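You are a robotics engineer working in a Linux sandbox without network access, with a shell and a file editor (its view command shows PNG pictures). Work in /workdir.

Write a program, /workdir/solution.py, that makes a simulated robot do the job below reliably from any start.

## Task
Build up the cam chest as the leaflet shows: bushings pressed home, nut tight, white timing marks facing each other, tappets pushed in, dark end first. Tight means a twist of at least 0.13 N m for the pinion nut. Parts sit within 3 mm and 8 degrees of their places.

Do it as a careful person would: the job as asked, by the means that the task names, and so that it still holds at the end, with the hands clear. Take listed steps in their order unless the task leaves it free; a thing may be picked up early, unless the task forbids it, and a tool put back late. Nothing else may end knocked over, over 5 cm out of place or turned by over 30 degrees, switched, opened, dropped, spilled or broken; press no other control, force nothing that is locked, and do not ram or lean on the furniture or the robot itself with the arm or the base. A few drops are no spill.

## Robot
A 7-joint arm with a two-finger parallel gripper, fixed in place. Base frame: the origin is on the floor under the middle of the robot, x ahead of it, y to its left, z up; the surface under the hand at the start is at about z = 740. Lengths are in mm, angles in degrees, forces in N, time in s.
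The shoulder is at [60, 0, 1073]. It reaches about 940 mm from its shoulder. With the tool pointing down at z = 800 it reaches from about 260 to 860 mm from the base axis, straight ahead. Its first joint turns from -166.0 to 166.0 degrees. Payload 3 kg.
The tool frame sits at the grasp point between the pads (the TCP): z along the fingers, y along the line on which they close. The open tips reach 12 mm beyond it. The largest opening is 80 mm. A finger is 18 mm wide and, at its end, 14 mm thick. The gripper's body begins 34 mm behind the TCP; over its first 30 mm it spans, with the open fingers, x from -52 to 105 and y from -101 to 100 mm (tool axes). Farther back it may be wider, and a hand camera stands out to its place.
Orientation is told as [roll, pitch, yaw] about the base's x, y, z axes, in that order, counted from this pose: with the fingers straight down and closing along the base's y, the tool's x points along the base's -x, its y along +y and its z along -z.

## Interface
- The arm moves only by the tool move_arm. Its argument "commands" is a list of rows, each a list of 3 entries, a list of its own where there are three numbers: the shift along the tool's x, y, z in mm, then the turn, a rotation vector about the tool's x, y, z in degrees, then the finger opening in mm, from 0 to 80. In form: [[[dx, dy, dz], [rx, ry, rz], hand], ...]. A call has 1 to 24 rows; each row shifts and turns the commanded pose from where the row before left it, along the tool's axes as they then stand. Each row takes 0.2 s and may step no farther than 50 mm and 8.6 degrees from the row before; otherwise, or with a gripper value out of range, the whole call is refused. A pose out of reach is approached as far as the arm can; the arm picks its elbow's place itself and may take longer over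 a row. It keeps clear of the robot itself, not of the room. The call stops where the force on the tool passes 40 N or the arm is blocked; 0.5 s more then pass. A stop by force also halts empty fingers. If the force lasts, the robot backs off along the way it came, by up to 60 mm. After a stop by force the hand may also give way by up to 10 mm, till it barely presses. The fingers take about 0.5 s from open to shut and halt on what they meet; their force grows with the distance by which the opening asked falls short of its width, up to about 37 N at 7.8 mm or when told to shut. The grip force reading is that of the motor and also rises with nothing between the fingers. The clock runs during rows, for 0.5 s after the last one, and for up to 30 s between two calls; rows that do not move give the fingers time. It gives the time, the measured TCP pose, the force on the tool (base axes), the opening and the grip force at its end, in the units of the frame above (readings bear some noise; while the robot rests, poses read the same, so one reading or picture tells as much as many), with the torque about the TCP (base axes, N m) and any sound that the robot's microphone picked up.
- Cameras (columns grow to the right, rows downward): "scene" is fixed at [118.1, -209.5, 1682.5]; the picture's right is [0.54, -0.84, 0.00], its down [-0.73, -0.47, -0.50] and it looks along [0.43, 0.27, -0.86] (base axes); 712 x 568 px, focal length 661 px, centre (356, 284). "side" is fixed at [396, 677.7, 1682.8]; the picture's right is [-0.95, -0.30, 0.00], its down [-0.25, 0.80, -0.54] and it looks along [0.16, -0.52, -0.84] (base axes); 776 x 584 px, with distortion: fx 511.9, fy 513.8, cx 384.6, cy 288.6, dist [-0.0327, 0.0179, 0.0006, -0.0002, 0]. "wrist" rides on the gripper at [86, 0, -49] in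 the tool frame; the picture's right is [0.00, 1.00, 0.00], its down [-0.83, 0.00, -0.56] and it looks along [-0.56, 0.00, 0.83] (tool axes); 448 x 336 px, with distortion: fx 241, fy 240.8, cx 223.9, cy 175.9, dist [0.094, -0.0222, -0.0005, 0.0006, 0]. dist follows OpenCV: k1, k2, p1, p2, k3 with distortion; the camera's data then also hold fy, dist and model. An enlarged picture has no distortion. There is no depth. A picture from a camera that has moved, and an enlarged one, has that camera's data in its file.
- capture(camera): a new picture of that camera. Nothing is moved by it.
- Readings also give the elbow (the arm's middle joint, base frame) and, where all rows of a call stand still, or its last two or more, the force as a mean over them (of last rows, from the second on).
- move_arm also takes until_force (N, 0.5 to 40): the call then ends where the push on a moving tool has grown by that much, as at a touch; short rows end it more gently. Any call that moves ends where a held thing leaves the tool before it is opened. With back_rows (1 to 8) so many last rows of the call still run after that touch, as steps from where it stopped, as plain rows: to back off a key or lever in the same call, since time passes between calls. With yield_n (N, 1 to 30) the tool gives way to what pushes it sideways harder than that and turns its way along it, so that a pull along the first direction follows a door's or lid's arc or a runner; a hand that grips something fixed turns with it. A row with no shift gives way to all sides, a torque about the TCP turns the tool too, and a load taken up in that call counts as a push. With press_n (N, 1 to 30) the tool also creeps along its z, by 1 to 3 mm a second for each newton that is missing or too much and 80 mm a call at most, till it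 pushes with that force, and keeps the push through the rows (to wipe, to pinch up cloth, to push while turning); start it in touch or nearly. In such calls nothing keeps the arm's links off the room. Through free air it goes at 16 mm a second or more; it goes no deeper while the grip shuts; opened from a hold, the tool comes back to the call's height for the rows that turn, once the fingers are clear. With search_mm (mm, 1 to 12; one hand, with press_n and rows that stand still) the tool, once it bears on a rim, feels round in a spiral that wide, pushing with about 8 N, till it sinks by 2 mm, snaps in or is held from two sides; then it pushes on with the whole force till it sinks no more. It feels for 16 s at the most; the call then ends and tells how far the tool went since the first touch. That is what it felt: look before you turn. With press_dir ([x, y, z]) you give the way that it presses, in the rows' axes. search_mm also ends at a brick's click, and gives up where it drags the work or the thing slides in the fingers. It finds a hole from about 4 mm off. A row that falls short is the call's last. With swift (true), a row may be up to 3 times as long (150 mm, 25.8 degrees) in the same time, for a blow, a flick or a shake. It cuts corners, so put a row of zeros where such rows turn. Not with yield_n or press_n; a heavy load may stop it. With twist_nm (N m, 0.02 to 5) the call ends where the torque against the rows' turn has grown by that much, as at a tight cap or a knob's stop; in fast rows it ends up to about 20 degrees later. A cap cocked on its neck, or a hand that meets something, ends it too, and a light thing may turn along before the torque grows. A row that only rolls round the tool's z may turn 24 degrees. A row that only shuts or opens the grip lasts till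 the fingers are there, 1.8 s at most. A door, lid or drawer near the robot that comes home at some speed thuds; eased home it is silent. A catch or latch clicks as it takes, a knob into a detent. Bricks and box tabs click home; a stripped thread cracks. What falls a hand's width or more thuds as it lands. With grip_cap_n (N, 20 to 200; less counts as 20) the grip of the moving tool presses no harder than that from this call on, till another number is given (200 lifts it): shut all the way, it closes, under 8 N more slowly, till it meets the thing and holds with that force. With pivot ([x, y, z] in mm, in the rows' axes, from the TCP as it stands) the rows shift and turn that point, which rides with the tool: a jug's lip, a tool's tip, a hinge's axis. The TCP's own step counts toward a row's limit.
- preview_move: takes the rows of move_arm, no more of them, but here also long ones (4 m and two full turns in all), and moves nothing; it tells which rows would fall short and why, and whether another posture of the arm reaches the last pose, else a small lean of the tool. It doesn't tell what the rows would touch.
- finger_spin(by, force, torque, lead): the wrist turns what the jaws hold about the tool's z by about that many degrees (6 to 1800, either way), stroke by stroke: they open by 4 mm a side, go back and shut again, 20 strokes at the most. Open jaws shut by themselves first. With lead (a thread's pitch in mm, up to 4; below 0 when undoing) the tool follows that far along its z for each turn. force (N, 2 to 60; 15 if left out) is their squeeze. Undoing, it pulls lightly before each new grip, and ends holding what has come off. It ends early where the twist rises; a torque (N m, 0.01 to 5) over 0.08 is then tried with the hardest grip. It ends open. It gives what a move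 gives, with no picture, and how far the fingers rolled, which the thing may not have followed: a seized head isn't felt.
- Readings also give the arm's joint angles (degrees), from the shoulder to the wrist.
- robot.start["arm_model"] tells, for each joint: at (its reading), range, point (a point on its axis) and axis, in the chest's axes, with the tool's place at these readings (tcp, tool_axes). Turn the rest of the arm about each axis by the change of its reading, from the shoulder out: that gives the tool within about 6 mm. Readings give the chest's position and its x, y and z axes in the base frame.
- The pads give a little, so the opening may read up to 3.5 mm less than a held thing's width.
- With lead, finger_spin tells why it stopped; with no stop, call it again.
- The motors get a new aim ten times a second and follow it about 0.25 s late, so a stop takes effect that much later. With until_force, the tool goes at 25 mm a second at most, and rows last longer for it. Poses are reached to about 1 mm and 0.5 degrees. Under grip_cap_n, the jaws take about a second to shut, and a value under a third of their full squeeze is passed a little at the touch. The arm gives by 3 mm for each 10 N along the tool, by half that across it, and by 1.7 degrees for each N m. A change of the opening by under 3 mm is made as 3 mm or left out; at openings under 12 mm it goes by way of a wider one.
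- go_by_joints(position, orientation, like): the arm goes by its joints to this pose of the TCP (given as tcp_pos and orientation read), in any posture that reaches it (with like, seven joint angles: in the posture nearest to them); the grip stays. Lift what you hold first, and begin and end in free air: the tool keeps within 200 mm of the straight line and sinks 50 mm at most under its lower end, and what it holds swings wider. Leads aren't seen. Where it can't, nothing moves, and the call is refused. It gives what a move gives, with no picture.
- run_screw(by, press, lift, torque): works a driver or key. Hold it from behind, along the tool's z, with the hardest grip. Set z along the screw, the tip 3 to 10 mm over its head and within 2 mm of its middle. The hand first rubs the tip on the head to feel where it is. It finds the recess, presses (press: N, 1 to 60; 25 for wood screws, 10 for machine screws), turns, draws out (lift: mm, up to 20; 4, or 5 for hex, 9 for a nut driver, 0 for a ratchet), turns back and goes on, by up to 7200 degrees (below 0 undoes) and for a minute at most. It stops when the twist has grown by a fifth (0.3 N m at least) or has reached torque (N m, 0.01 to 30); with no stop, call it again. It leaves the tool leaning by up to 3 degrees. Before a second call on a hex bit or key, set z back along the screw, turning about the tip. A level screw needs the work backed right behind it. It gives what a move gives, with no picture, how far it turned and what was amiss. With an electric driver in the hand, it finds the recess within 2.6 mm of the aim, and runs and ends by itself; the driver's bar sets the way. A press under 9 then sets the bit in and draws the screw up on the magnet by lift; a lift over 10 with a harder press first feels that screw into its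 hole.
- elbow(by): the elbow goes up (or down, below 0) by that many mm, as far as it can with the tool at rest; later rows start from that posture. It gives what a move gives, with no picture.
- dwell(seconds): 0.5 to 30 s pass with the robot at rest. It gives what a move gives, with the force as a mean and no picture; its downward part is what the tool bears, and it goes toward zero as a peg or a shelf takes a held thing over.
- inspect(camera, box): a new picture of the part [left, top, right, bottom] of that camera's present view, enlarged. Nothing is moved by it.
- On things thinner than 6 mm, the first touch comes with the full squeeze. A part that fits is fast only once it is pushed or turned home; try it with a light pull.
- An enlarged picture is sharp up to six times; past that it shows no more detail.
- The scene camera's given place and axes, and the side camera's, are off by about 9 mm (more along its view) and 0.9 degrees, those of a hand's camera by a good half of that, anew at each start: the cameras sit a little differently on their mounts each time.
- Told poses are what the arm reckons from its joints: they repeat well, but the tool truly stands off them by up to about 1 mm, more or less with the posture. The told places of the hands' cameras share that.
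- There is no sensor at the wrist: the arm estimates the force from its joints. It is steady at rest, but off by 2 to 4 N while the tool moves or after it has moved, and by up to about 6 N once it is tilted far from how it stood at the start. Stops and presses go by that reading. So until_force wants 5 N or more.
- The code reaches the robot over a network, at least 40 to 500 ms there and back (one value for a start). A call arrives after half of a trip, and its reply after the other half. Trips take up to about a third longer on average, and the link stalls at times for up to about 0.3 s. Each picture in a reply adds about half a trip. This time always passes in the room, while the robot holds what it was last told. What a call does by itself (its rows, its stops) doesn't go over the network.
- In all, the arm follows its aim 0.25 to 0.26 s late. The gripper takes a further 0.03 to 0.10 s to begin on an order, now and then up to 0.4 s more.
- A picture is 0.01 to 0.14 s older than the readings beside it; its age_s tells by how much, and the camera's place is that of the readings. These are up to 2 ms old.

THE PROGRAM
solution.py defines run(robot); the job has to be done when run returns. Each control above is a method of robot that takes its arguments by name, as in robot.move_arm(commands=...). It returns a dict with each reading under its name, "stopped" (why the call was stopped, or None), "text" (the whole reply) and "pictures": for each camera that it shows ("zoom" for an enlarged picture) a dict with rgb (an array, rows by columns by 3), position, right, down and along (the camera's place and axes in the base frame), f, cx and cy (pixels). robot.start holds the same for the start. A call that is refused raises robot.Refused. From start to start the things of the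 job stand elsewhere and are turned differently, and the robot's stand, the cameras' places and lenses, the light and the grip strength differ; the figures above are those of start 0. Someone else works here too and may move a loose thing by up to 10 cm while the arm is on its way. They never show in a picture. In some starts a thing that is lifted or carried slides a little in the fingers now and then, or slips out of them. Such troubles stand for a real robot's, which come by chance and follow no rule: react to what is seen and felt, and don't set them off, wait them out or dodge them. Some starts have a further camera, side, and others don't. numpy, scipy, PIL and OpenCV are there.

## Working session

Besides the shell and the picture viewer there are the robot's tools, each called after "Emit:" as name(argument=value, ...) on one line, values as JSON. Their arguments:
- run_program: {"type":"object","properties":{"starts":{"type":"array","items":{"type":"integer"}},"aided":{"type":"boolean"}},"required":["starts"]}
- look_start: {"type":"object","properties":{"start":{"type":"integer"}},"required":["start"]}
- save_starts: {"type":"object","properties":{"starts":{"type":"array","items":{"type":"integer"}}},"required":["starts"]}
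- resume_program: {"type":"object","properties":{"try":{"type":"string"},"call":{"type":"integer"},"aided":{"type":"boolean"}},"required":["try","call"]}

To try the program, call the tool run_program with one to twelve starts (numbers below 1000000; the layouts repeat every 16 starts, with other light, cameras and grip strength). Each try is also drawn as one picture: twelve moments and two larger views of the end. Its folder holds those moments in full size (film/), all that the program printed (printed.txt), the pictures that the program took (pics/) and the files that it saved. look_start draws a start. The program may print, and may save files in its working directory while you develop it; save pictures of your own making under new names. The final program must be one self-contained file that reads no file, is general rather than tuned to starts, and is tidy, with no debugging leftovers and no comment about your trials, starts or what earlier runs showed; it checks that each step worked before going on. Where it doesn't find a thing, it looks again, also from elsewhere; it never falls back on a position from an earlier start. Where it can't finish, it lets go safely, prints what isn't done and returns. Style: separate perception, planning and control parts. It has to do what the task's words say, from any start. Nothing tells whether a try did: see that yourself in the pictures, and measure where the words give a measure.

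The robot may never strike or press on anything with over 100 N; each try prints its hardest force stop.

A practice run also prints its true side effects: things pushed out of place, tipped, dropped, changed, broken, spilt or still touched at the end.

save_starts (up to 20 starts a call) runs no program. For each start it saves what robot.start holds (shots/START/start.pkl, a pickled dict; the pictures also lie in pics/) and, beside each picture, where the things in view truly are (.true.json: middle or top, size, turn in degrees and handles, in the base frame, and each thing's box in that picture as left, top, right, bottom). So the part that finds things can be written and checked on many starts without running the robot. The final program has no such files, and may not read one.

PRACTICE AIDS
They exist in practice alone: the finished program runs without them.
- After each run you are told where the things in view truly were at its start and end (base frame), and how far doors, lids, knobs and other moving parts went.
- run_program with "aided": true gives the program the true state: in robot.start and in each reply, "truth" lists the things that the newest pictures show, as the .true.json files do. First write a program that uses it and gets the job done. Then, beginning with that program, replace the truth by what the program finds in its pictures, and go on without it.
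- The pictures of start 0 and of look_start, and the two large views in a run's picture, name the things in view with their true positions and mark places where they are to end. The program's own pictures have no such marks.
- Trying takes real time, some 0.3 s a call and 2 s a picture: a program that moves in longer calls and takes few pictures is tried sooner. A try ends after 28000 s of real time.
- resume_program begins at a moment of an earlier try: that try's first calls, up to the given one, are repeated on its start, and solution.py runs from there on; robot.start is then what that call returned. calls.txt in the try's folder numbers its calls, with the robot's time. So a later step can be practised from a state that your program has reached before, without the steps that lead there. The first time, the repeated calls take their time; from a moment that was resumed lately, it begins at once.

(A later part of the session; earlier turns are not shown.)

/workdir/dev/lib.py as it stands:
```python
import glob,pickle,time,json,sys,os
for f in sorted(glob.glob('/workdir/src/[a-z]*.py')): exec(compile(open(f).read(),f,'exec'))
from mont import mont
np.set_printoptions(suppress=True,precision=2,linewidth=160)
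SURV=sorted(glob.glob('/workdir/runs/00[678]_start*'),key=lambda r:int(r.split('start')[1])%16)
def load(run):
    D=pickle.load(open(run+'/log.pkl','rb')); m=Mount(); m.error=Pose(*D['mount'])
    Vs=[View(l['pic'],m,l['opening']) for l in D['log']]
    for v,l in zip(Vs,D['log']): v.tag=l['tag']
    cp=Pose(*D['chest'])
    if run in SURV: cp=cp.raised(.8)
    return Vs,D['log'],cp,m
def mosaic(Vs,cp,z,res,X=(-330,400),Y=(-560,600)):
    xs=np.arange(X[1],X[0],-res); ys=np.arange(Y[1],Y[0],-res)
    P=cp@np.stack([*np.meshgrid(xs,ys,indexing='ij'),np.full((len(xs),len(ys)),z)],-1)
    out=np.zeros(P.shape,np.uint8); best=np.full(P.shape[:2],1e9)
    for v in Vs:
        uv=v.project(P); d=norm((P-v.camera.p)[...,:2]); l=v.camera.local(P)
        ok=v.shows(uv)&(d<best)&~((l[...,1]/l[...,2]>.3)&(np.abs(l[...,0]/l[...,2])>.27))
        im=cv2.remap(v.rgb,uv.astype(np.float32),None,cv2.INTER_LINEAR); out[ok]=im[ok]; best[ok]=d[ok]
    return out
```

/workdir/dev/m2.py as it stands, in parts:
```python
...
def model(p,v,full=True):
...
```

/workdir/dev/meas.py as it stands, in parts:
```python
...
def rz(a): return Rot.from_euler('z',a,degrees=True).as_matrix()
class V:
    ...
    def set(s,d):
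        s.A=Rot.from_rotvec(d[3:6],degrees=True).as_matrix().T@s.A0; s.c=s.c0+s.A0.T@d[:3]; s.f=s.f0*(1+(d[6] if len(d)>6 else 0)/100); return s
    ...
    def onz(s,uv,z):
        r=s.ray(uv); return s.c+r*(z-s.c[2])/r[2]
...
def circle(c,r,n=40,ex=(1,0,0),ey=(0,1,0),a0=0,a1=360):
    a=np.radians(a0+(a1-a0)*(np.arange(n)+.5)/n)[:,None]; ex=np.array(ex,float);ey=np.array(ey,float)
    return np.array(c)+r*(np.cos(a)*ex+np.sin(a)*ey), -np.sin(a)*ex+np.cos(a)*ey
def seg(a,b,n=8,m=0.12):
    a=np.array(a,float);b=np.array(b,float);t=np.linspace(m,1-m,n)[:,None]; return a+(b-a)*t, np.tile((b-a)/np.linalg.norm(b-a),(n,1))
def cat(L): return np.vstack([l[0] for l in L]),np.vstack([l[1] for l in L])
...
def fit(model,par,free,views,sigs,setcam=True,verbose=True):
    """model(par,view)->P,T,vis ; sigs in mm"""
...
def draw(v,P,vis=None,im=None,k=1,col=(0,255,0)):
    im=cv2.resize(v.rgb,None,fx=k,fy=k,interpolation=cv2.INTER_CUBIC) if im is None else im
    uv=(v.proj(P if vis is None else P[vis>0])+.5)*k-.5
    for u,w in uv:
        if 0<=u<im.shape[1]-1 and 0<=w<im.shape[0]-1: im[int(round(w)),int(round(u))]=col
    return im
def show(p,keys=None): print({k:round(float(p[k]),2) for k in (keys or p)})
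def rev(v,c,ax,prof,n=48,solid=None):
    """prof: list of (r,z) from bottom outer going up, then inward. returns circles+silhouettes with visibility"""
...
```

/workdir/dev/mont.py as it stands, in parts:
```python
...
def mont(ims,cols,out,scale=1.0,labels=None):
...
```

```bash
cd /workdir && cat dev/meas.py dev/m4.py dev/x_1.py dev/x_survey.py dev/mont.py; ls pics start0 start0/pics shots/0 shots/0/pics; cat shots/0/pics/000_scene.true.json | head -c 1500
```

```text
import numpy as np, cv2, pickle
from scipy.spatial.transform import Rotation as Rot
from scipy.optimize import least_squares
from mont import mont
def rz(a): return Rot.from_euler('z',a,degrees=True).as_matrix()
class V:
    def __init__(s,pic):
        s.rgb=pic['rgb']; s.img=cv2.GaussianBlur(s.rgb.astype(np.float32),(0,0),0.7)
        s.c0=np.array(pic['position'],float); A=np.array([pic['right'],pic['down'],pic['along']]); u,_,vt=np.linalg.svd(A); s.A0=u@vt
        s.f0=pic['f']; s.cc=np.array([pic['cx'],pic['cy']])-0.5; s.set(np.zeros(7))
    def set(s,d):
        s.A=Rot.from_rotvec(d[3:6],degrees=True).as_matrix().T@s.A0; s.c=s.c0+s.A0.T@d[:3]; s.f=s.f0*(1+(d[6] if len(d)>6 else 0)/100); return s
    def proj(s,P):
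        v=(np.asarray(P)-s.c)@s.A.T; return s.cc+s.f*v[...,:2]/v[...,2:]
    def ray(s,uv):
        r=np.append((np.array(uv)-s.cc)/s.f,1)@s.A; return r/np.linalg.norm(r)
    def onz(s,uv,z):
        r=s.ray(uv); return s.c+r*(z-s.c[2])/r[2]
    def ortho(s,o,ex,ey,W,H,res):
        u,v=np.meshgrid(np.arange(W),np.arange(H)); P=np.array(o)+res*(u[...,None]*np.array(ex)+v[...,None]*np.array(ey))
        uv=s.proj(P).astype(np.float32); return cv2.remap(s.rgb,uv[...,0],uv[...,1],cv2.INTER_CUBIC)
def tri(rays):
    M=sum(np.eye(3)-np.outer(r,r) for c,r in rays); b=sum((np.eye(3)-np.outer(r,r))@c for c,r in rays); return np.linalg.solve(M,b)
def circle(c,r,n=40,ex=(1,0,0),ey=(0,1,0),a0=0,a1=360):
    a=np.radians(a0+(a1-a0)*(np.arange(n)+.5)/n)[:,None]; ex=np.array(ex,float);ey=np.array(ey,float)
    return np.array(c)+r*(np.cos(a)*ex+np.sin(a)*ey), -np.sin(a)*ex+np.cos(a)*ey
def seg(a,b,n=8,m=0.12):
    a=np.array(a,float);b=np.array(b,float);t=np.linspace(m,1-m,n)[:,None]; return a+(b-a)*t, np.tile((b-a)/np.linalg.norm(b-a),(n,1))
def cat(L): return np.vstack([l[0] for l in L]),np.vstack([l[1] for l in L])
def search(v,P,T,sig):
    uv=v.proj(P); t=v.proj(P+0.05*T)-uv; t/=np.linalg.norm(t,axis=1)[:,None]+1e-12; n=np.c_[-t[:,1],t[:,0]]
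    L=int(3*sig+2); o=np.arange(-L,L+0.1,0.5); q=(uv[:,None]+o[None,:,None]*n[:,None]).astype(np.float32)
    pr=sum(cv2.remap(v.img,(q[...,0]+k*t[:,:1]).astype(np.float32),(q[...,1]+k*t[:,1:]).astype(np.float32),cv2.INTER_LINEAR,borderMode=cv2.BORDER_REPLICATE) for k in(-1,0,1))/3
    g=np.linalg.norm(pr[:,2:]-pr[:,:-2],axis=2); o=o[1:-1]
    pk=np.zeros_like(g); pk[:,1:-1]=(g[:,1:-1]>=g[:,:-2])&(g[:,1:-1]>g[:,2:])
    sc=pk*g**2/(g**2+12**2)*np.exp(-o**2/2/sig**2); k=np.clip(sc.argmax(1),1,len(o)-2); i=np.arange(len(k))
    d=o[k]+0.25*(g[i,k-1]-g[i,k+1])/np.minimum(g[i,k-1]-2*g[i,k]+g[i,k+1],-1e-6)
    H,W=v.rgb.shape[:2]; ok=(uv[:,0]>3)&(uv[:,0]<W-4)&(uv[:,1]>3)&(uv[:,1]<H-4)
    w=sc[i,k]*ok
    return uv+np.where(w>0,d,0)[:,None]*n,n,w
def fit(model,par,free,views,sigs,setcam=True,verbose=True):
    """model(par,view)->P,T,vis ; sigs in mm"""
    par=dict(par)
    def cam(p,v):
        if setcam: v.set(np.array([p[k] for k in 'h0 h1 h2 h3 h4 h5 hf'.split()]))
    for sig in sigs:
        obs=[]
        for v in views:
            cam(par,v); P,T,vis=model(par,v); sc=v.f/np.linalg.norm(P.mean(0)-v.c)
            q,n,w=search(v,P,T,max(0.8,sig*sc)); obs.append((q,n,np.sqrt(w*vis)/np.hypot(1,sc*0.3),sc))
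        def res(x):
            p=dict(par); p.update(zip(free,x)); r=[]
            for v,(q,n,w,sc) in zip(views,obs):
                cam(p,v); r.append(((v.proj(model(p,v)[0])-q)*n).sum(1)*w)
            return np.concatenate(r+[0.02*(x-x0)])
        x0=np.array([par[k] for k in free],float); r0=res(x0)
        J=np.array([(res(x0+1e-3*e)-r0)/1e-3 for e in np.eye(len(x0))]).T
        x=x0-np.linalg.lstsq(J,r0,rcond=None)[0]; par.update(zip(free,x)); r=res(x)
        if verbose: print(sig,'rms',np.sqrt((r**2).sum()/sum((o[2]**2).sum() for o in obs)).round(3),end='; ')
    return par
def draw(v,P,vis=None,im=None,k=1,col=(0,255,0)):
    im=cv2.resize(v.rgb,None,fx=k,fy=k,interpolation=cv2.INTER_CUBIC) if im is None else im
    uv=(v.proj(P if vis is None else P[vis>0])+.5)*k-.5
    for u,w in uv:
        if 0<=u<im.shape[1]-1 and 0<=w<im.shape[0]-1: im[int(round(w)),int(round(u))]=col
    return im
def show(p,keys=None): print({k:round(float(p[k]),2) for k in (keys or p)})
def rev(v,c,ax,prof,n=48,solid=None):
    """prof: list of (r,z) from bottom outer going up, then inward. returns circles+silhouettes with visibility"""
    ax=np.array(ax,float); ax/=np.linalg.norm(ax); d=v.c-c; h=d@ax; ex=d-h*ax; D=np.linalg.norm(ex); ex/=D; ey=np.cross(ax,ex)
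    S=[circle(c+ax*z,r,n,ex,ey) for r,z in prof]
    for (r0,z0),(r1,z1) in zip(prof,prof[1:]):
        if abs(r0-r1)<1e-9 and z1>z0:
            ca=min(r0/D,.99); sa=np.sqrt(1-ca*ca)
            for s in(1,-1): S.append(seg(c+ax*z0+r0*(ca*ex+s*sa*ey),c+ax*z1+r0*(ca*ex+s*sa*ey),14))
    P,T=cat(S); pr=np.array(solid or prof); poly=np.vstack([[0,pr[0,1]],pr,[0,pr[-1,1]]]) if solid is None else pr
    m=np.zeros((1200,400),np.uint8); cv2.fillPoly(m,[np.round((poly+[0,10])*10).astype(np.int32)],1); m[:,1:]=cv2.erode(m,np.ones((5,5)))[:,1:]
    r=v.c-P; r/=np.linalg.norm(r,axis=1)[:,None]; Q=P[:,None]+r[:,None]*np.arange(.5,80,.7)[:,None]-c; z=Q@ax; rr=np.linalg.norm(Q-z[...,None]*ax,axis=2)
    hit=m[np.clip((z+10)*10,0,1199).astype(int),np.clip(rr*10,0,399).astype(int)].any(1)
    return P,T,(~hit).astype(float)
from m3 import *
def ms(p,v):
    c=O+[p['x'],p['y'],740]; P,T,vis=rev(v,c,[0,0,1],[(p['r'],38.8),(p['r'],p['z1']),(p['r2'],p['z2']),(p['rs'],p['z2']),(p['rs'],p['z3']),(p['rt'],p['z'])])
    R=rz(p['a']); vis*=((P-c)@R[:,0]<p['fl']-.5)|(P[:,2]>823); w=np.sqrt(p['r']**2-p['fl']**2)
    P2,T2=cat([seg(c+R@[p['fl'],s*w,40],c+R@[p['fl'],s*w,75],14) for s in(1,-1)]+[seg(c+R@[p['fl'],w,38.8],c+R@[p['fl'],-w,38.8],14)])
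    return np.vstack([P,P2]),np.vstack([T,T2]),np.r_[vis,np.full(42,float((v.c-c)@R[:,0]>0))]
q=dict(x=41.2,y=19.3,r=7,z1=79.5,r2=4.7,z2=81.7,rs=3.9,z3=92.7,rt=3,z=93.6,a=-12,fl=4.7)
q=fit(ms,q,list(q),[v for i,v in enumerate(Vs[:96]) if i%8>1 and np.abs(v.proj(O+[41,19,810])-[224,166]).max()<250],[.7,.5,.3,.3,.2,.2],False,False); show(q)
ims=[]
def mg(p,v):
    if v in Vs[96:104]: c=np.array([p['x'],p['y'],p['z']]); ax=[0,0,1]
    else: ax=rz(p['az'])@[np.sin(np.radians(p['ti'])),0,np.cos(np.radians(p['ti']))]; c=np.array([p['X'],p['Y'],p['Z']])-36*ax
    return rev(v,c,ax,[(p['r0'],0),(p['r1'],p['z1']),(p['r1'],p['z2']),(p['rc'],p['z2']),(p['rc'],p['z3']),(p['rr'],p['z4']),(p['rr']+1e-6,p['z5']),(p['rd'],p['z5']),(p['rs'],p['z5']),(p['rs'],p['z6']),(p['rt'],72),(p['rp'],72)])
g=dict(x=473,y=156,z=740,X=455,Y=285,Z=763,ti=60,az=148,r0=5.5,r1=7,z1=1.5,z2=17,rc=13,z3=35,rr=24.5,z4=40,z5=50,rd=20,rs=8,z6=70.5,rt=6.7,rp=6.2)
g=fit(mg,g,['x','y','z','X','Y','Z','ti','az'],Vs[96:110:2],[2,1.5,1,1,.7],False,False)
g=fit(mg,g,list(g),Vs[96:110:2],[1,1,.7,.5,.3,.3,.2,.2],False,False); show(g)
ims+=[draw(Vs[i],*mg(g,Vs[i])[::2]) for i in(98,102,104,108)]
def mw(p,v): return rev(v,np.array([p['x'],p['y'],p['z']]),[0,0,1],[(p['r'],0),(p['r'],p['h']),(p['rc'],p['h']),(p['ri'],p['zi'])])
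w=dict(x=793,y=-171,z=740,r=11.7,h=31,rc=8.5,ri=7.3,zi=29.5); w=fit(mw,w,list(w),Vs[168:176:2],[1,.7,.5,.3,.3,.2,.2],False,False); show(w)
ims+=[draw(Vs[i],*mw(w,Vs[i])[::2]) for i in(174,)]
def mt(p,v):
    ax=rz(p['az'])[:,0]; return rev(v,np.array([p['x'],p['y'],p['z']])-33*ax,ax,[(p['ro'],0),(p['r0'],0),(p['r'],p['z0']),(p['r'],p['z1']),(p['r'],p['z2']),(p['r'],p['z3']),(p['rn'],p['z4']),(p['rn'],p['z5']),(p['re'],66)])
t=dict(x=521,y=-187,z=768,az=9,ro=7,r0=8.5,r=9.5,z0=1,z1=13,z2=16,z3=57,z4=58,rn=7.3,z5=64,re=5.5); t=fit(mt,t,list(t),Vs[144:152:2],[1,1,.7,.5,.3,.3,.2,.2],False,False); show(t)
ims+=[draw(Vs[i],*mt(t,Vs[i])[::2]) for i in(148,)]
def mn(p,v):
    c=np.array([p['x'],p['y'],p['z']]); q=[c+rz(p['a']+60*k)@[p['R'],0,0] for k in range(6)]
    P,T=cat([seg(q[k],q[k-1],10) for k in range(6)]+[circle(c,p['ri'],30)]); return P,T,np.ones(len(P))
c=tri([(Vs[164].c,Vs[164].ray([1543/.9-1344,998/.9-999])),(Vs[166].c,Vs[166].ray([291/.9,1430/.9-1332]))]); k=Vs[164].onz([1527/.9-1344,940/.9-999],c[2])-c
n=dict(x=c[0],y=c[1],z=c[2],a=np.degrees(np.arctan2(k[1],k[0])),R=np.linalg.norm(k),ri=4.5); n=fit(mn,n,list(n),Vs[164:168:2],[1,.7,.5,.3,.3,.2],False,False); show(n)
ims+=[draw(Vs[i],*mn(n,Vs[i])[::2]) for i in(166,)]
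ims.append(Vs[100].ortho([g['x']-33,g['y']+33,g['z']+g['z5']],[1,0,0],[0,-1,0],330,330,.2))
mont(ims,4,'../pics/t.png')
def run(robot):
    import sys; sys.stdout=open('out.txt','w',buffering=1)
    a,ch,cp=begin(robot)
    for tag,P,k in [('green',[718,208,785],3),('yellow',[431,280,785],3),('bush',[460,167,750],6),('red',[484,76,785],3),('worm',[464,-10,755],5),('shaft',cp@vec(41,20,70),3.5),('blue',[454,-170,785],3),('nut',[452,-234,746],6),('pinion',[418,-351,745],5),('tappet',[518,-302,768],3),('shim',[602,-323,757],5)]:
        for yaw,pitch,dist in [(-90,-25,220),(-90,0,190),(0,30,190),(0,0,190),(90,0,190),(90,-25,220),(150,10,190)]:
            if a.look(vec(*P),dist,yaw+heading(P)*.5,pitch): a.zoom(tag,P,k)
        a.line(a.aim.raised(60))
    for name,P,yaw in (('green',[460,167],0),('blue',[693,120],0)):
        a.grip=45; a.jump(hand_down([*P,860],0)); a.line(hand_down([*P,790],0)); settle(a,a.aim); a.zoom('pre',[*P,750],3)
        a.line(a.aim.raised(-24),step=5,until_force=8); st(a,'down'); a.zoom('pre',[*P,750],3)
        a.grip=0; a.line(a.aim); st(a,'shut'); a.zoom('held',a.pose@vec(0,0,15),3)
        a.line(a.aim.raised(100),step=20); st(a,'up'); a.zoom('held',a.pose@vec(0,0,15),3); a.shot('heldw')
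        B=cp@ch.SEATS[name].p; T=hand_down(B+[0,0,38+26+5],60)
        a.jump(T.raised(60)); a.line(T,step=15); st(a,'over'); settle(a,T); a.zoom('over',a.pose@vec(0,0,15),3); a.shot('overw')
        a.line(a.aim.raised(-22),step=2,until_force=8); st(a,'touch')
        for i in range(14):
            a.line(a.aim.raised(-2),step=2); st(a,'push')
            if a.last['stopped']: break
        a.zoom('in',a.pose@vec(0,0,15),3)
        a.line(Pose(a.pose.p,a.aim.R)); st(a,'relax'); a.grip=34; a.line(a.aim); st(a,'open'); a.line(a.aim.raised(80),step=20); a.look(B+[0,0,40],190,90); a.zoom('done',B+[0,0,40],5)
    a.save(chest=(cp.p,cp.R))
def run(robot):
    import sys; sys.stdout=open('out.txt','w',buffering=1)
    a,ch,pose=begin(robot)
    for x,yaw,ys in ((90,180,(0,170,320,460)),(-130,0,(490,340,170,0,-170,-340,-490)),(90,180,(-460,-320,-170))):
        for y in ys:
            eye=pose@vec(x,y,340); b=heading(eye-a.K.shoulder); eye-=level(b)*max(0,norm((eye-a.K.shoulder)[:2])-(560 if yaw==0 else 800))
            if a.at(eye,yawed((b+pose.yaw)/2+yaw if yaw==0 else b+yaw)@turn((24 if yaw==0 else 30)*EY)@DOWN):
                for u,v in itertools.product((0,448),(0,336)): a.shot('survey',u,v,1.85)
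    a.save(chest=(pose.p,pose.R))

import sys, glob, pickle
import numpy as np, cv2
from PIL import Image
def mont(ims,cols,out,scale=1.0,labels=None):
    W=max(i.shape[1] for i in ims);H=max(i.shape[0] for i in ims)
    rows=(len(ims)+cols-1)//cols
    M=np.zeros((rows*H,cols*W,3),np.uint8)
    for j,i in enumerate(ims):
        if i.ndim==2: i=np.dstack([i]*3)
        y,x=(j//cols)*H,(j%cols)*W
        M[y:y+i.shape[0],x:x+i.shape[1]]=i
        if labels: cv2.putText(M,str(labels[j]),(x+3,y+int(13/scale)),0,0.42/scale,(0,255,255),max(1,int(round(1/scale))))
    if scale!=1: M=cv2.resize(M,None,fx=scale,fy=scale,interpolation=cv2.INTER_AREA if scale<1 else cv2.INTER_CUBIC)
    Image.fromarray(M).save(out)
if __name__=='__main__':
    out,cols,scale=sys.argv[1],int(sys.argv[2]),float(sys.argv[3])
    fs=sys.argv[4:]
    mont([np.array(Image.open(f).convert('RGB')) for f in fs],cols,out,scale,[f.split('/')[-1][:-4] for f in fs])
pics:
m_scene_0.png
m_scene_1.png
m_scene_2.png
m_scene_3.png
t.png
t2.png

shots/0:
pics
start.pkl

shots/0/pics:
000_scene.json
000_scene.png
000_scene.true.json
000_side.json
000_side.png
000_side.true.json
000_wrist.json
000_wrist.png
000_wrist.true.json

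start0:
pics

start0/pics:
000_scene.json
000_scene.png
000_side.json
000_side.png
000_wrist.json
000_wrist.png
{"time_s": 0.0, "things": [{"name": "red cam gear", "centre": [596.0, 278.0, 781.0], "size": [59.0, 59.0, 72.0], "yaw": -45.0, "tilt": 0, "foot_top_z": [745.0, 817.0], "box": [238, 197, 275, 229]}, {"name": "yellow cam gear", "centre": [473.0, 156.0, 776.0], "size": [59.0, 59.0, 72.0], "yaw": -32.0, "tilt": 0, "foot_top_z": [740.0, 812.0], "box": [254, 286, 293, 322]}, {"name": "green cam gear", "centre": [680.0, 372.0, 776.0], "size": [59.0, 59.0, 72.0], "yaw": -14.0, "tilt": 0, "foot_top_z": [740.0, 812.0], "box": [225, 144, 260, 178]}, {"name": "blue cam gear", "centre": [455.0, 285.0, 763.0], "size": [59.0, 59.0, 72.0], "yaw": -122.0, "tilt": 60, "foot_top_z": [719.0, 808.0], "box": [180, 262, 224, 300]}, {"name": "oil pump worm", "centre": [793.0, -171.0, 755.0], "size": [27.0, 26.0, 31.0], "yaw": -21.0, "tilt": 0, "foot_top_z": [740.0, 771.0], "box": [540, 251, 559, 273]}, {"name": "pinion gear", "centre": [440.0, -195.0, 745.0], "size": [32.0, 32.0, 10.0], "yaw": -166.0, "tilt": 0, "foot_top_z": [740.0, 750.0], "box": [451, 439, 474, 462]}, {"name": "tappet", "centre": [514.0, -142.0, 768.0], "size": [19.0, 19.0, 66.0], "yaw": -81.0, "tilt": 90, "foot_top_z": [758.0, 777.0], "box": [442, 364, 467, 407]}, {"name": "brass shim", "centre": [616.0, -136.0, 757.0], "size": [27.0, 26.0, 3.0], "yaw": -90.0, "tilt": 0, "foot_top_z": [756.0, 759.0], "box": [473, 325, 491, 341]}, {"name": "tappet", "centre": [521.0, -187.0, 768.0], "size": [19.0, 19.0, 66.0], "yaw": -81.0, "tilt
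```

View /workdir/start0/pics/000_scene.png

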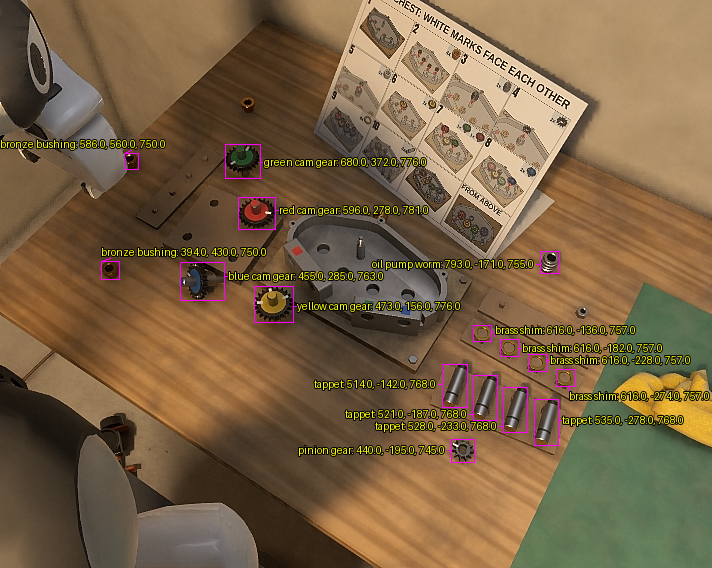

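```bash
cd /workdir/dev && cat > v1.py <<'E'
from lib import *
Vs,L,cp,m=load('/workdir/runs/009_start12')
import collections
print(collections.Counter(v.tag for v in Vs)); print(cp.p,cp.yaw)
S=[(i,v) for i,v in enumerate(Vs) if v.tag in('bush','nut','pinion','shim')]
mont([v.rgb[20:313,60:388] for i,v in S],6,'../pics/t.png',0.9,[f'{i} {v.tag}' for i,v in S])
E
python3 v1.py
```

```text
Counter({'cal': 12, 'shim': 7, 'wide': 6, 'yellow': 6, 'bush': 6, 'red': 6, 'worm': 6, 'shaft': 6, 'blue': 6, 'nut': 6, 'pinion': 6, 'tappet': 6, 'green': 5, 'pre': 4, 'held': 4, 'heldw': 2, 'over': 2, 'overw': 2, 'in': 2, 'done': 2, 'find': 1})
[579.58 -80.22 740.34] 0.12019706861825934
```

View /workdir/pics/t.png

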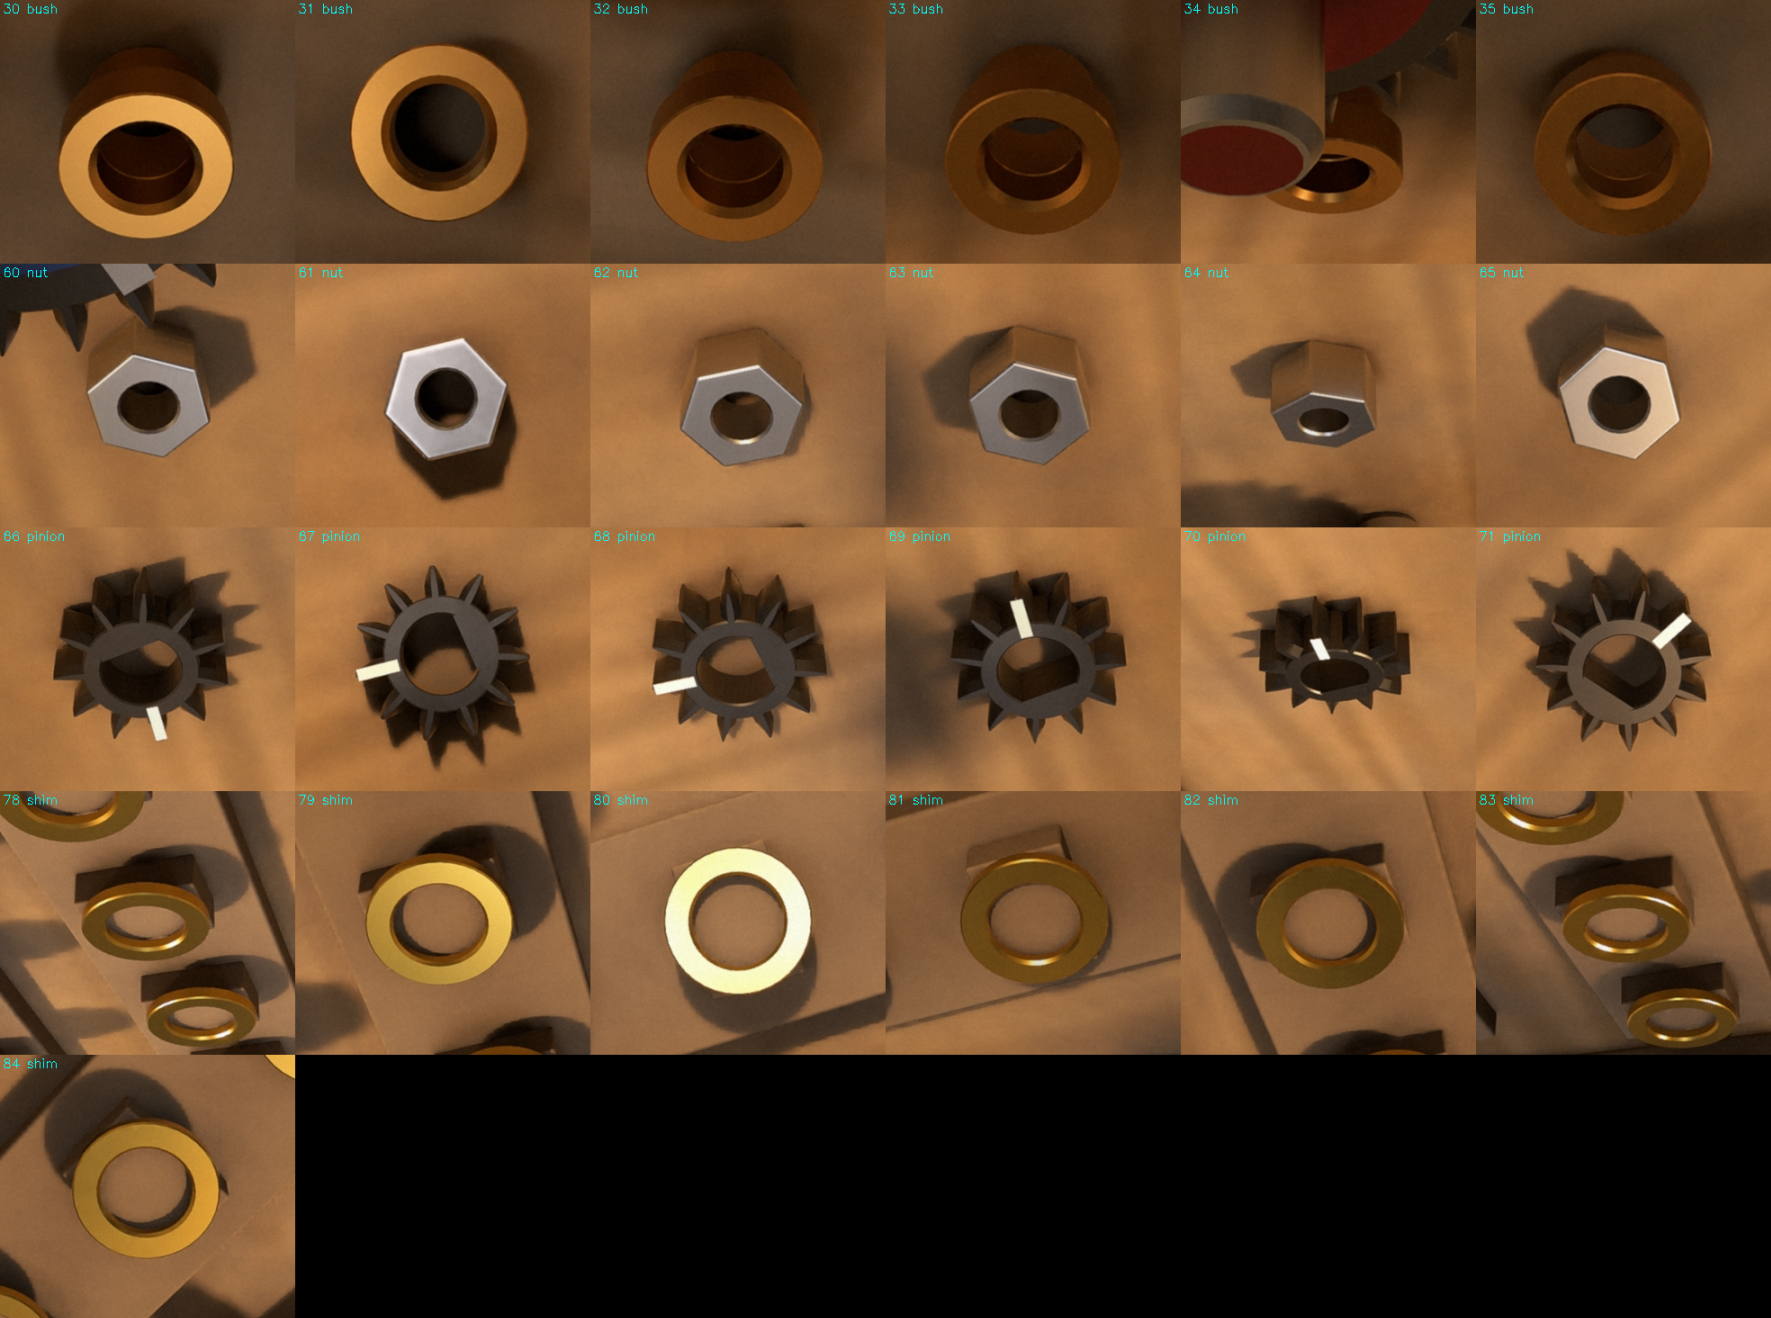

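```bash
cd /workdir/dev && cat > v1.py <<'E'
from lib import *
Vs,L,cp,m=load('/workdir/runs/009_start12')
S=[(i,v) for i,v in enumerate(Vs) if v.tag in('green','yellow','worm','shaft')]
mont([v.rgb[10:323,60:388] for i,v in S],6,'../pics/t.png',0.9,[f'{i} {v.tag}' for i,v in S])
E
python3 v1.py
```

```text
(no output)
```

View /workdir/pics/t.png

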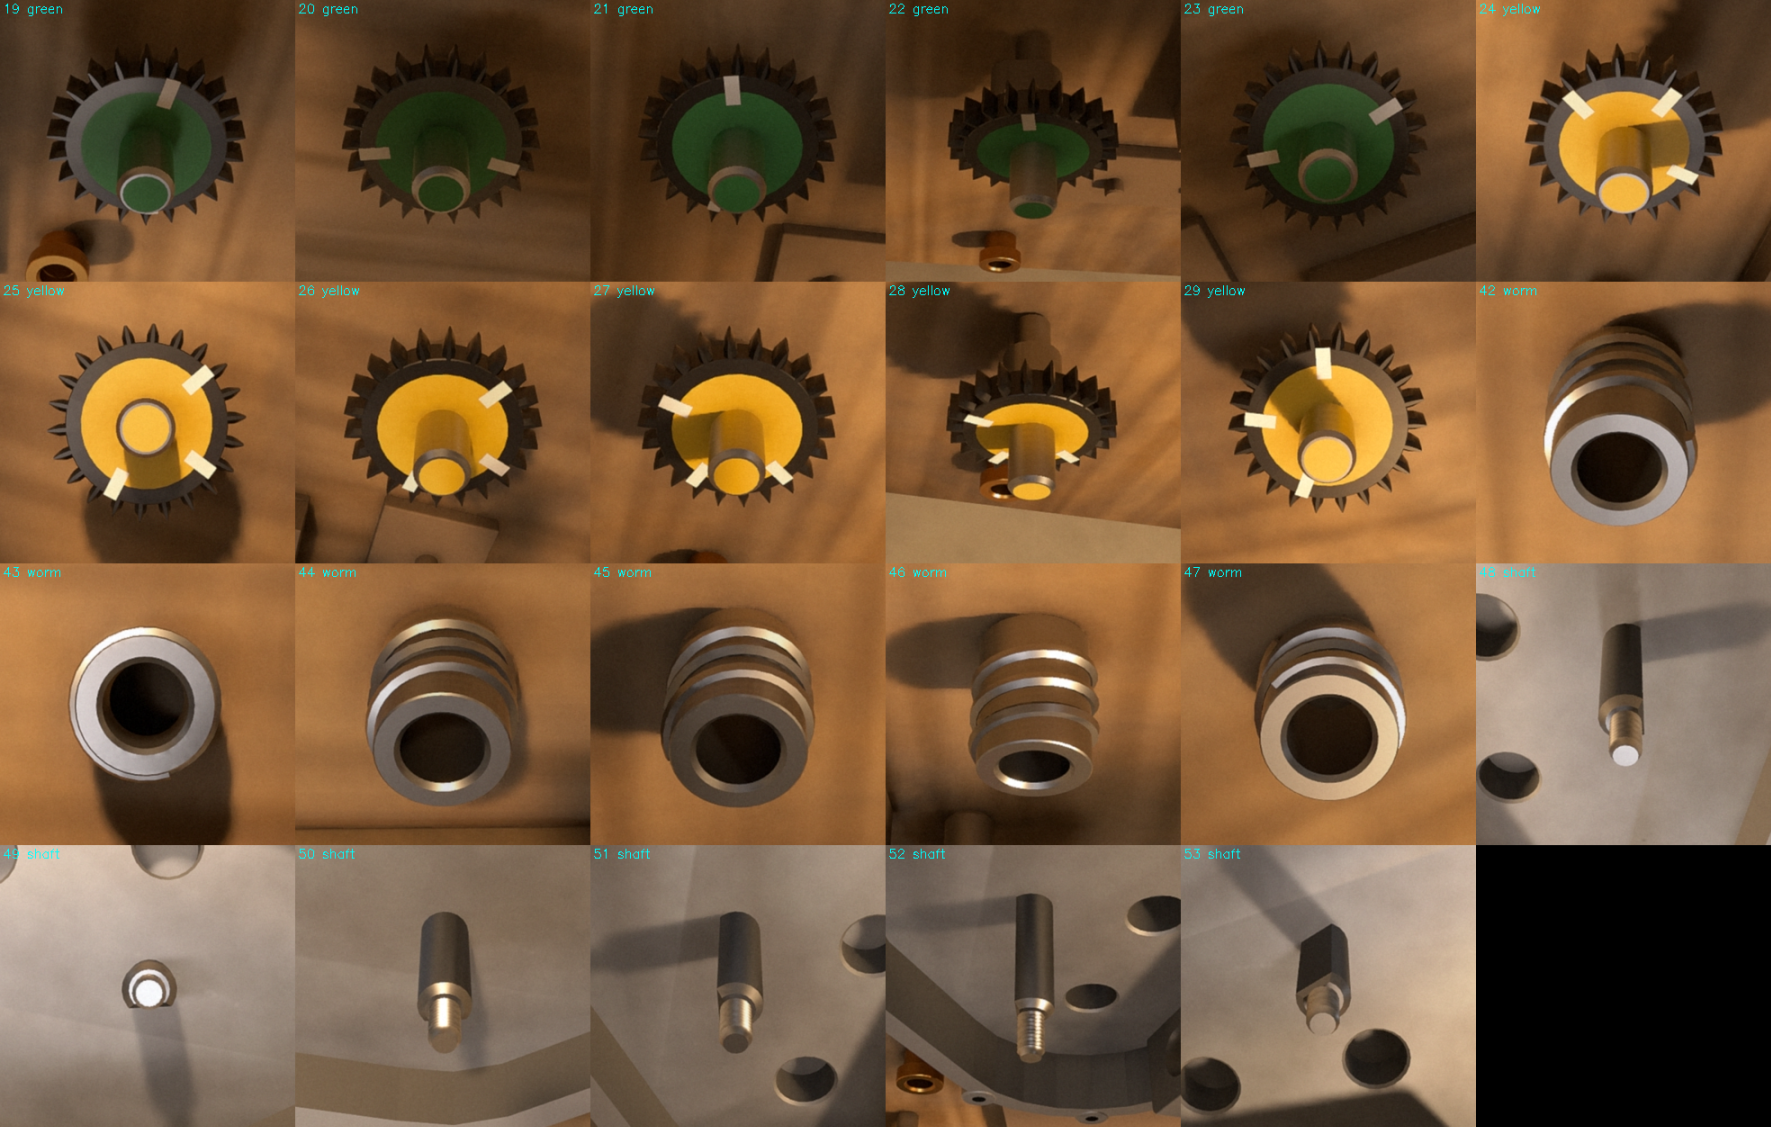

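```bash
cd /workdir/dev && cat > m6.py <<'E'
from meas import *
D=pickle.load(open('/workdir/runs/009_start12/log.pkl','rb')); L=D['log']
h=np.r_[D['mount'][0],Rot.from_matrix(D['mount'][1]).as_rotvec(degrees=True)]
Vs=[V(l['pic']).set(h) for l in L]; O=D['chest'][0]; RC=D['chest'][1]
def tag(t): return [v for v,l in zip(Vs,L) if l['tag']==t]
def fitv(model,p,views,sigs,free=None,pos=('x','y','z')):
    p=fit(model,p,list(pos),views,[1.5,1,.7,.5],False,False)
    base={v:v.cc.copy() for v in views}
    def m2(q,v):
        i=views.index(v); v.cc=base[v]+[q[f'u{i}'],q[f'v{i}']]; return model(q,v)
    ex=[f'{a}{i}' for i in range(len(views)) for a in 'uv']; keys=[k for k in (free or p) if k not in 'xyz']
    p=dict(p,**{k:0. for k in ex}); p=fit(m2,p,ex,views,[.5,.4],False,False); p=fit(m2,p,keys+ex,views,sigs,False,False); [m2(p,v) for v in views]
    print('shift px',[round(p[k],1) for k in ex]); p={k:x for k,x in p.items() if k not in ex}; show(p); return p
ims=[]; S=[.6,.5,.3,.3,.2,.15]
def C(p): return np.array([p['x'],p['y'],p['z']])
if __name__=='__main__':
    def mb(p,v):
        prof=[(p['r0'],p['z0']),(p['r0'],p['z1']),(p['r'],p['z1']),(p['r'],20),(p['rc'],20),(p['ri'],p['zi'])]
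        return rev(v,C(p),[0,0,1],prof+[(p['ri'],p['zb'])],solid=prof+[(p['ri'],0)])
    vs=[v for i,v in enumerate(tag('bush')) if i!=4]
    b=fitv(mb,dict(x=460,y=167,z=740,r0=10,z0=1,z1=11,r=12.7,rc=8.5,ri=7.4,zi=18.5,zb=0),vs,S); ims+=[draw(v,*mb(b,v)[::2]) for v in vs[:4]]
    def ms(p,v):
        prof=[(p['r'],p['z0']),(p['r'],3),(p['rc'],3),(p['ri'],p['zi'])]; return rev(v,C(p),[0,0,1],prof,solid=prof+[(p['ri'],0)])
    vs=tag('shim'); s=fitv(ms,dict(x=602,y=-323,z=756,r=13.2,z0=0,rc=9.3,ri=8.4,zi=1.5),vs,S); ims+=[draw(v,*ms(s,v)[::2]) for v in vs[1:5]]
    def mw(p,v):
        prof=[(p['r'],p['z0']),(p['r'],p['z0']+5),(p['r']+1e-6,25),(p['r']+1e-6,31),(p['rc'],31),(p['ri'],p['zi'])]; P,T,vis=rev(v,C(p),[0,0,1],prof); vis[48:144]=0; return P,T,vis
    vs=tag('worm'); w=fitv(mw,dict(x=464,y=-10,z=740,r=12,z0=0,rc=8.4,ri=7.2,zi=29.7),vs,S); ims+=[draw(v,*mw(w,v)[::2]) for v in vs[3:5]]
    def mn(p,v):
        c=C(p); q=[c+rz(p['a']+60*k)@[p['R'],0,0] for k in range(6)]; dz=np.array([0,0,p['h']])
        P,T=cat([seg(q[k],q[k-1],10) for k in range(6)]+[seg(q[k]-dz,q[k-1]-dz,10) for k in range(6)]+[circle(c,p['ri'],30)])
        return P,T,np.r_[np.ones(60),np.repeat([float(((q[k]+q[k-1])/2-c)@(v.c-q[k])>200) for k in range(6)],10),np.ones(30)]
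    vs=tag('nut'); c=vs[1].onz([60+(446/.9-328),20+(398/.9-293)],751); k=vs[1].onz([60+(463/.9-328),20+(338/.9-293)],751)-c
    n=fitv(mn,dict(x=c[0],y=c[1],z=751,a=np.degrees(np.arctan2(k[1],k[0])),R=9.4,ri=4.7,h=11),vs,S,pos='xyza'); ims+=[draw(v,*mn(n,v)[::2]) for v in vs[3:5]]
    def msh(p,v):
        c=C(p); P,T,vis=rev(v,c,[0,0,1],[(p['r'],p['z0']),(p['r'],p['z1']),(p['r2'],p['z2']),(p['rs'],p['z2']),(p['rs'],p['z3']),(p['rt'],93)])
        R=rz(p['a']); vis*=((P-c)@R[:,0]<p['fl']-.5)|(P[:,2]>823); w=np.sqrt(p['r']**2-p['fl']**2)
        P2,T2=cat([seg(c+R@[p['fl'],s*w,40],c+R@[p['fl'],s*w,75],14) for s in(1,-1)]+[seg(c+R@[p['fl'],w,p['z0']],c+R@[p['fl'],-w,p['z0']],14)])
        return np.vstack([P,P2]),np.vstack([T,T2]),np.r_[vis,np.full(42,float((v.c-c)@R[:,0]>0))]
    vs=tag('shaft'); q=fitv(msh,dict(x=O[0]+41.3,y=O[1]+19.8,z=740,r=6.9,z0=38,z1=78,r2=4.7,z2=80.5,rs=3.9,z3=92,rt=3,a=-11,fl=4.4),vs,S); ims+=[draw(v,*msh(q,v)[::2]) for v in (vs[0],vs[1],vs[4],vs[5])]
    print('shaft in chest',(C(q)-O)@RC)
    mont([i[20:313,70:378] for i in ims],6,'../pics/t.png')
E
python3 m6.py
```

```text
shift px [np.float64(-2.0), np.float64(1.2), np.float64(1.0), np.float64(0.2), np.float64(0.3), np.float64(0.0), np.float64(-1.6), np.float64(0.7), np.float64(-0.1), np.float64(-1.3)]
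{'x': 459.81, 'y': 166.41, 'z': 739.76, 'r0': 9.88, 'z0': 0.72, 'z1': 11.27, 'r': 12.84, 'rc': 8.53, 'ri': 7.39, 'zi': 18.44, 'zb': -0.13}
shift px [np.float64(-0.3), np.float64(0.1), np.float64(-0.8), np.float64(-0.2), np.float64(-0.4), np.float64(1.2), np.float64(-0.7), np.float64(-1.1), np.float64(-0.9), np.float64(-1.6), np.float64(0.4), np.float64(-0.5), np.float64(-1.0), np.float64(0.9)]
{'x': 601.83, 'y': -322.79, 'z': 755.59, 'r': 13.39, 'z0': -0.18, 'rc': 9.13, 'ri': 8.51, 'zi': 2.35}
shift px [np.float64(0.5), np.float64(-0.3), np.float64(0.9), np.float64(-0.4), np.float64(-1.2), np.float64(-0.7), np.float64(-0.2), np.float64(0.2), np.float64(-0.3), np.float64(0.0), np.float64(0.1), np.float64(1.2)]
{'x': 463.63, 'y': -10.35, 'z': 739.7, 'r': 11.88, 'z0': -0.75, 'rc': 8.41, 'ri': 7.44, 'zi': 29.78}
shift px [np.float64(0.4), np.float64(-1.0), np.float64(-0.7), np.float64(0.7), np.float64(1.1), np.float64(-0.0), np.float64(0.5), np.float64(0.1), np.float64(-0.1), np.float64(1.3), np.float64(0.9), np.float64(0.4)]
{'x': 452.6, 'y': -233.91, 'z': 750.54, 'a': 150.2, 'R': 9.45, 'ri': 4.76, 'h': 11.7}
shift px [np.float64(-0.7), np.float64(1.5), np.float64(-0.2), np.float64(0.7), np.float64(0.6), np.float64(1.2), np.float64(-0.9), np.float64(2.2), np.float64(-1.0), np.float64(2.1), np.float64(0.0), np.float64(2.2)]
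{'x': 621.2, 'y': -59.88, 'z': 740.71, 'r': 7.07, 'z0': 37.92, 'z1': 76.75, 'r2': 4.32, 'z2': 79.49, 'rs': 4.03, 'z3': 90.91, 'rt': 3.04, 'a': -4.99, 'fl': 4.93}
shaft in chest [41.65790079 20.25311851  0.37478115]
```

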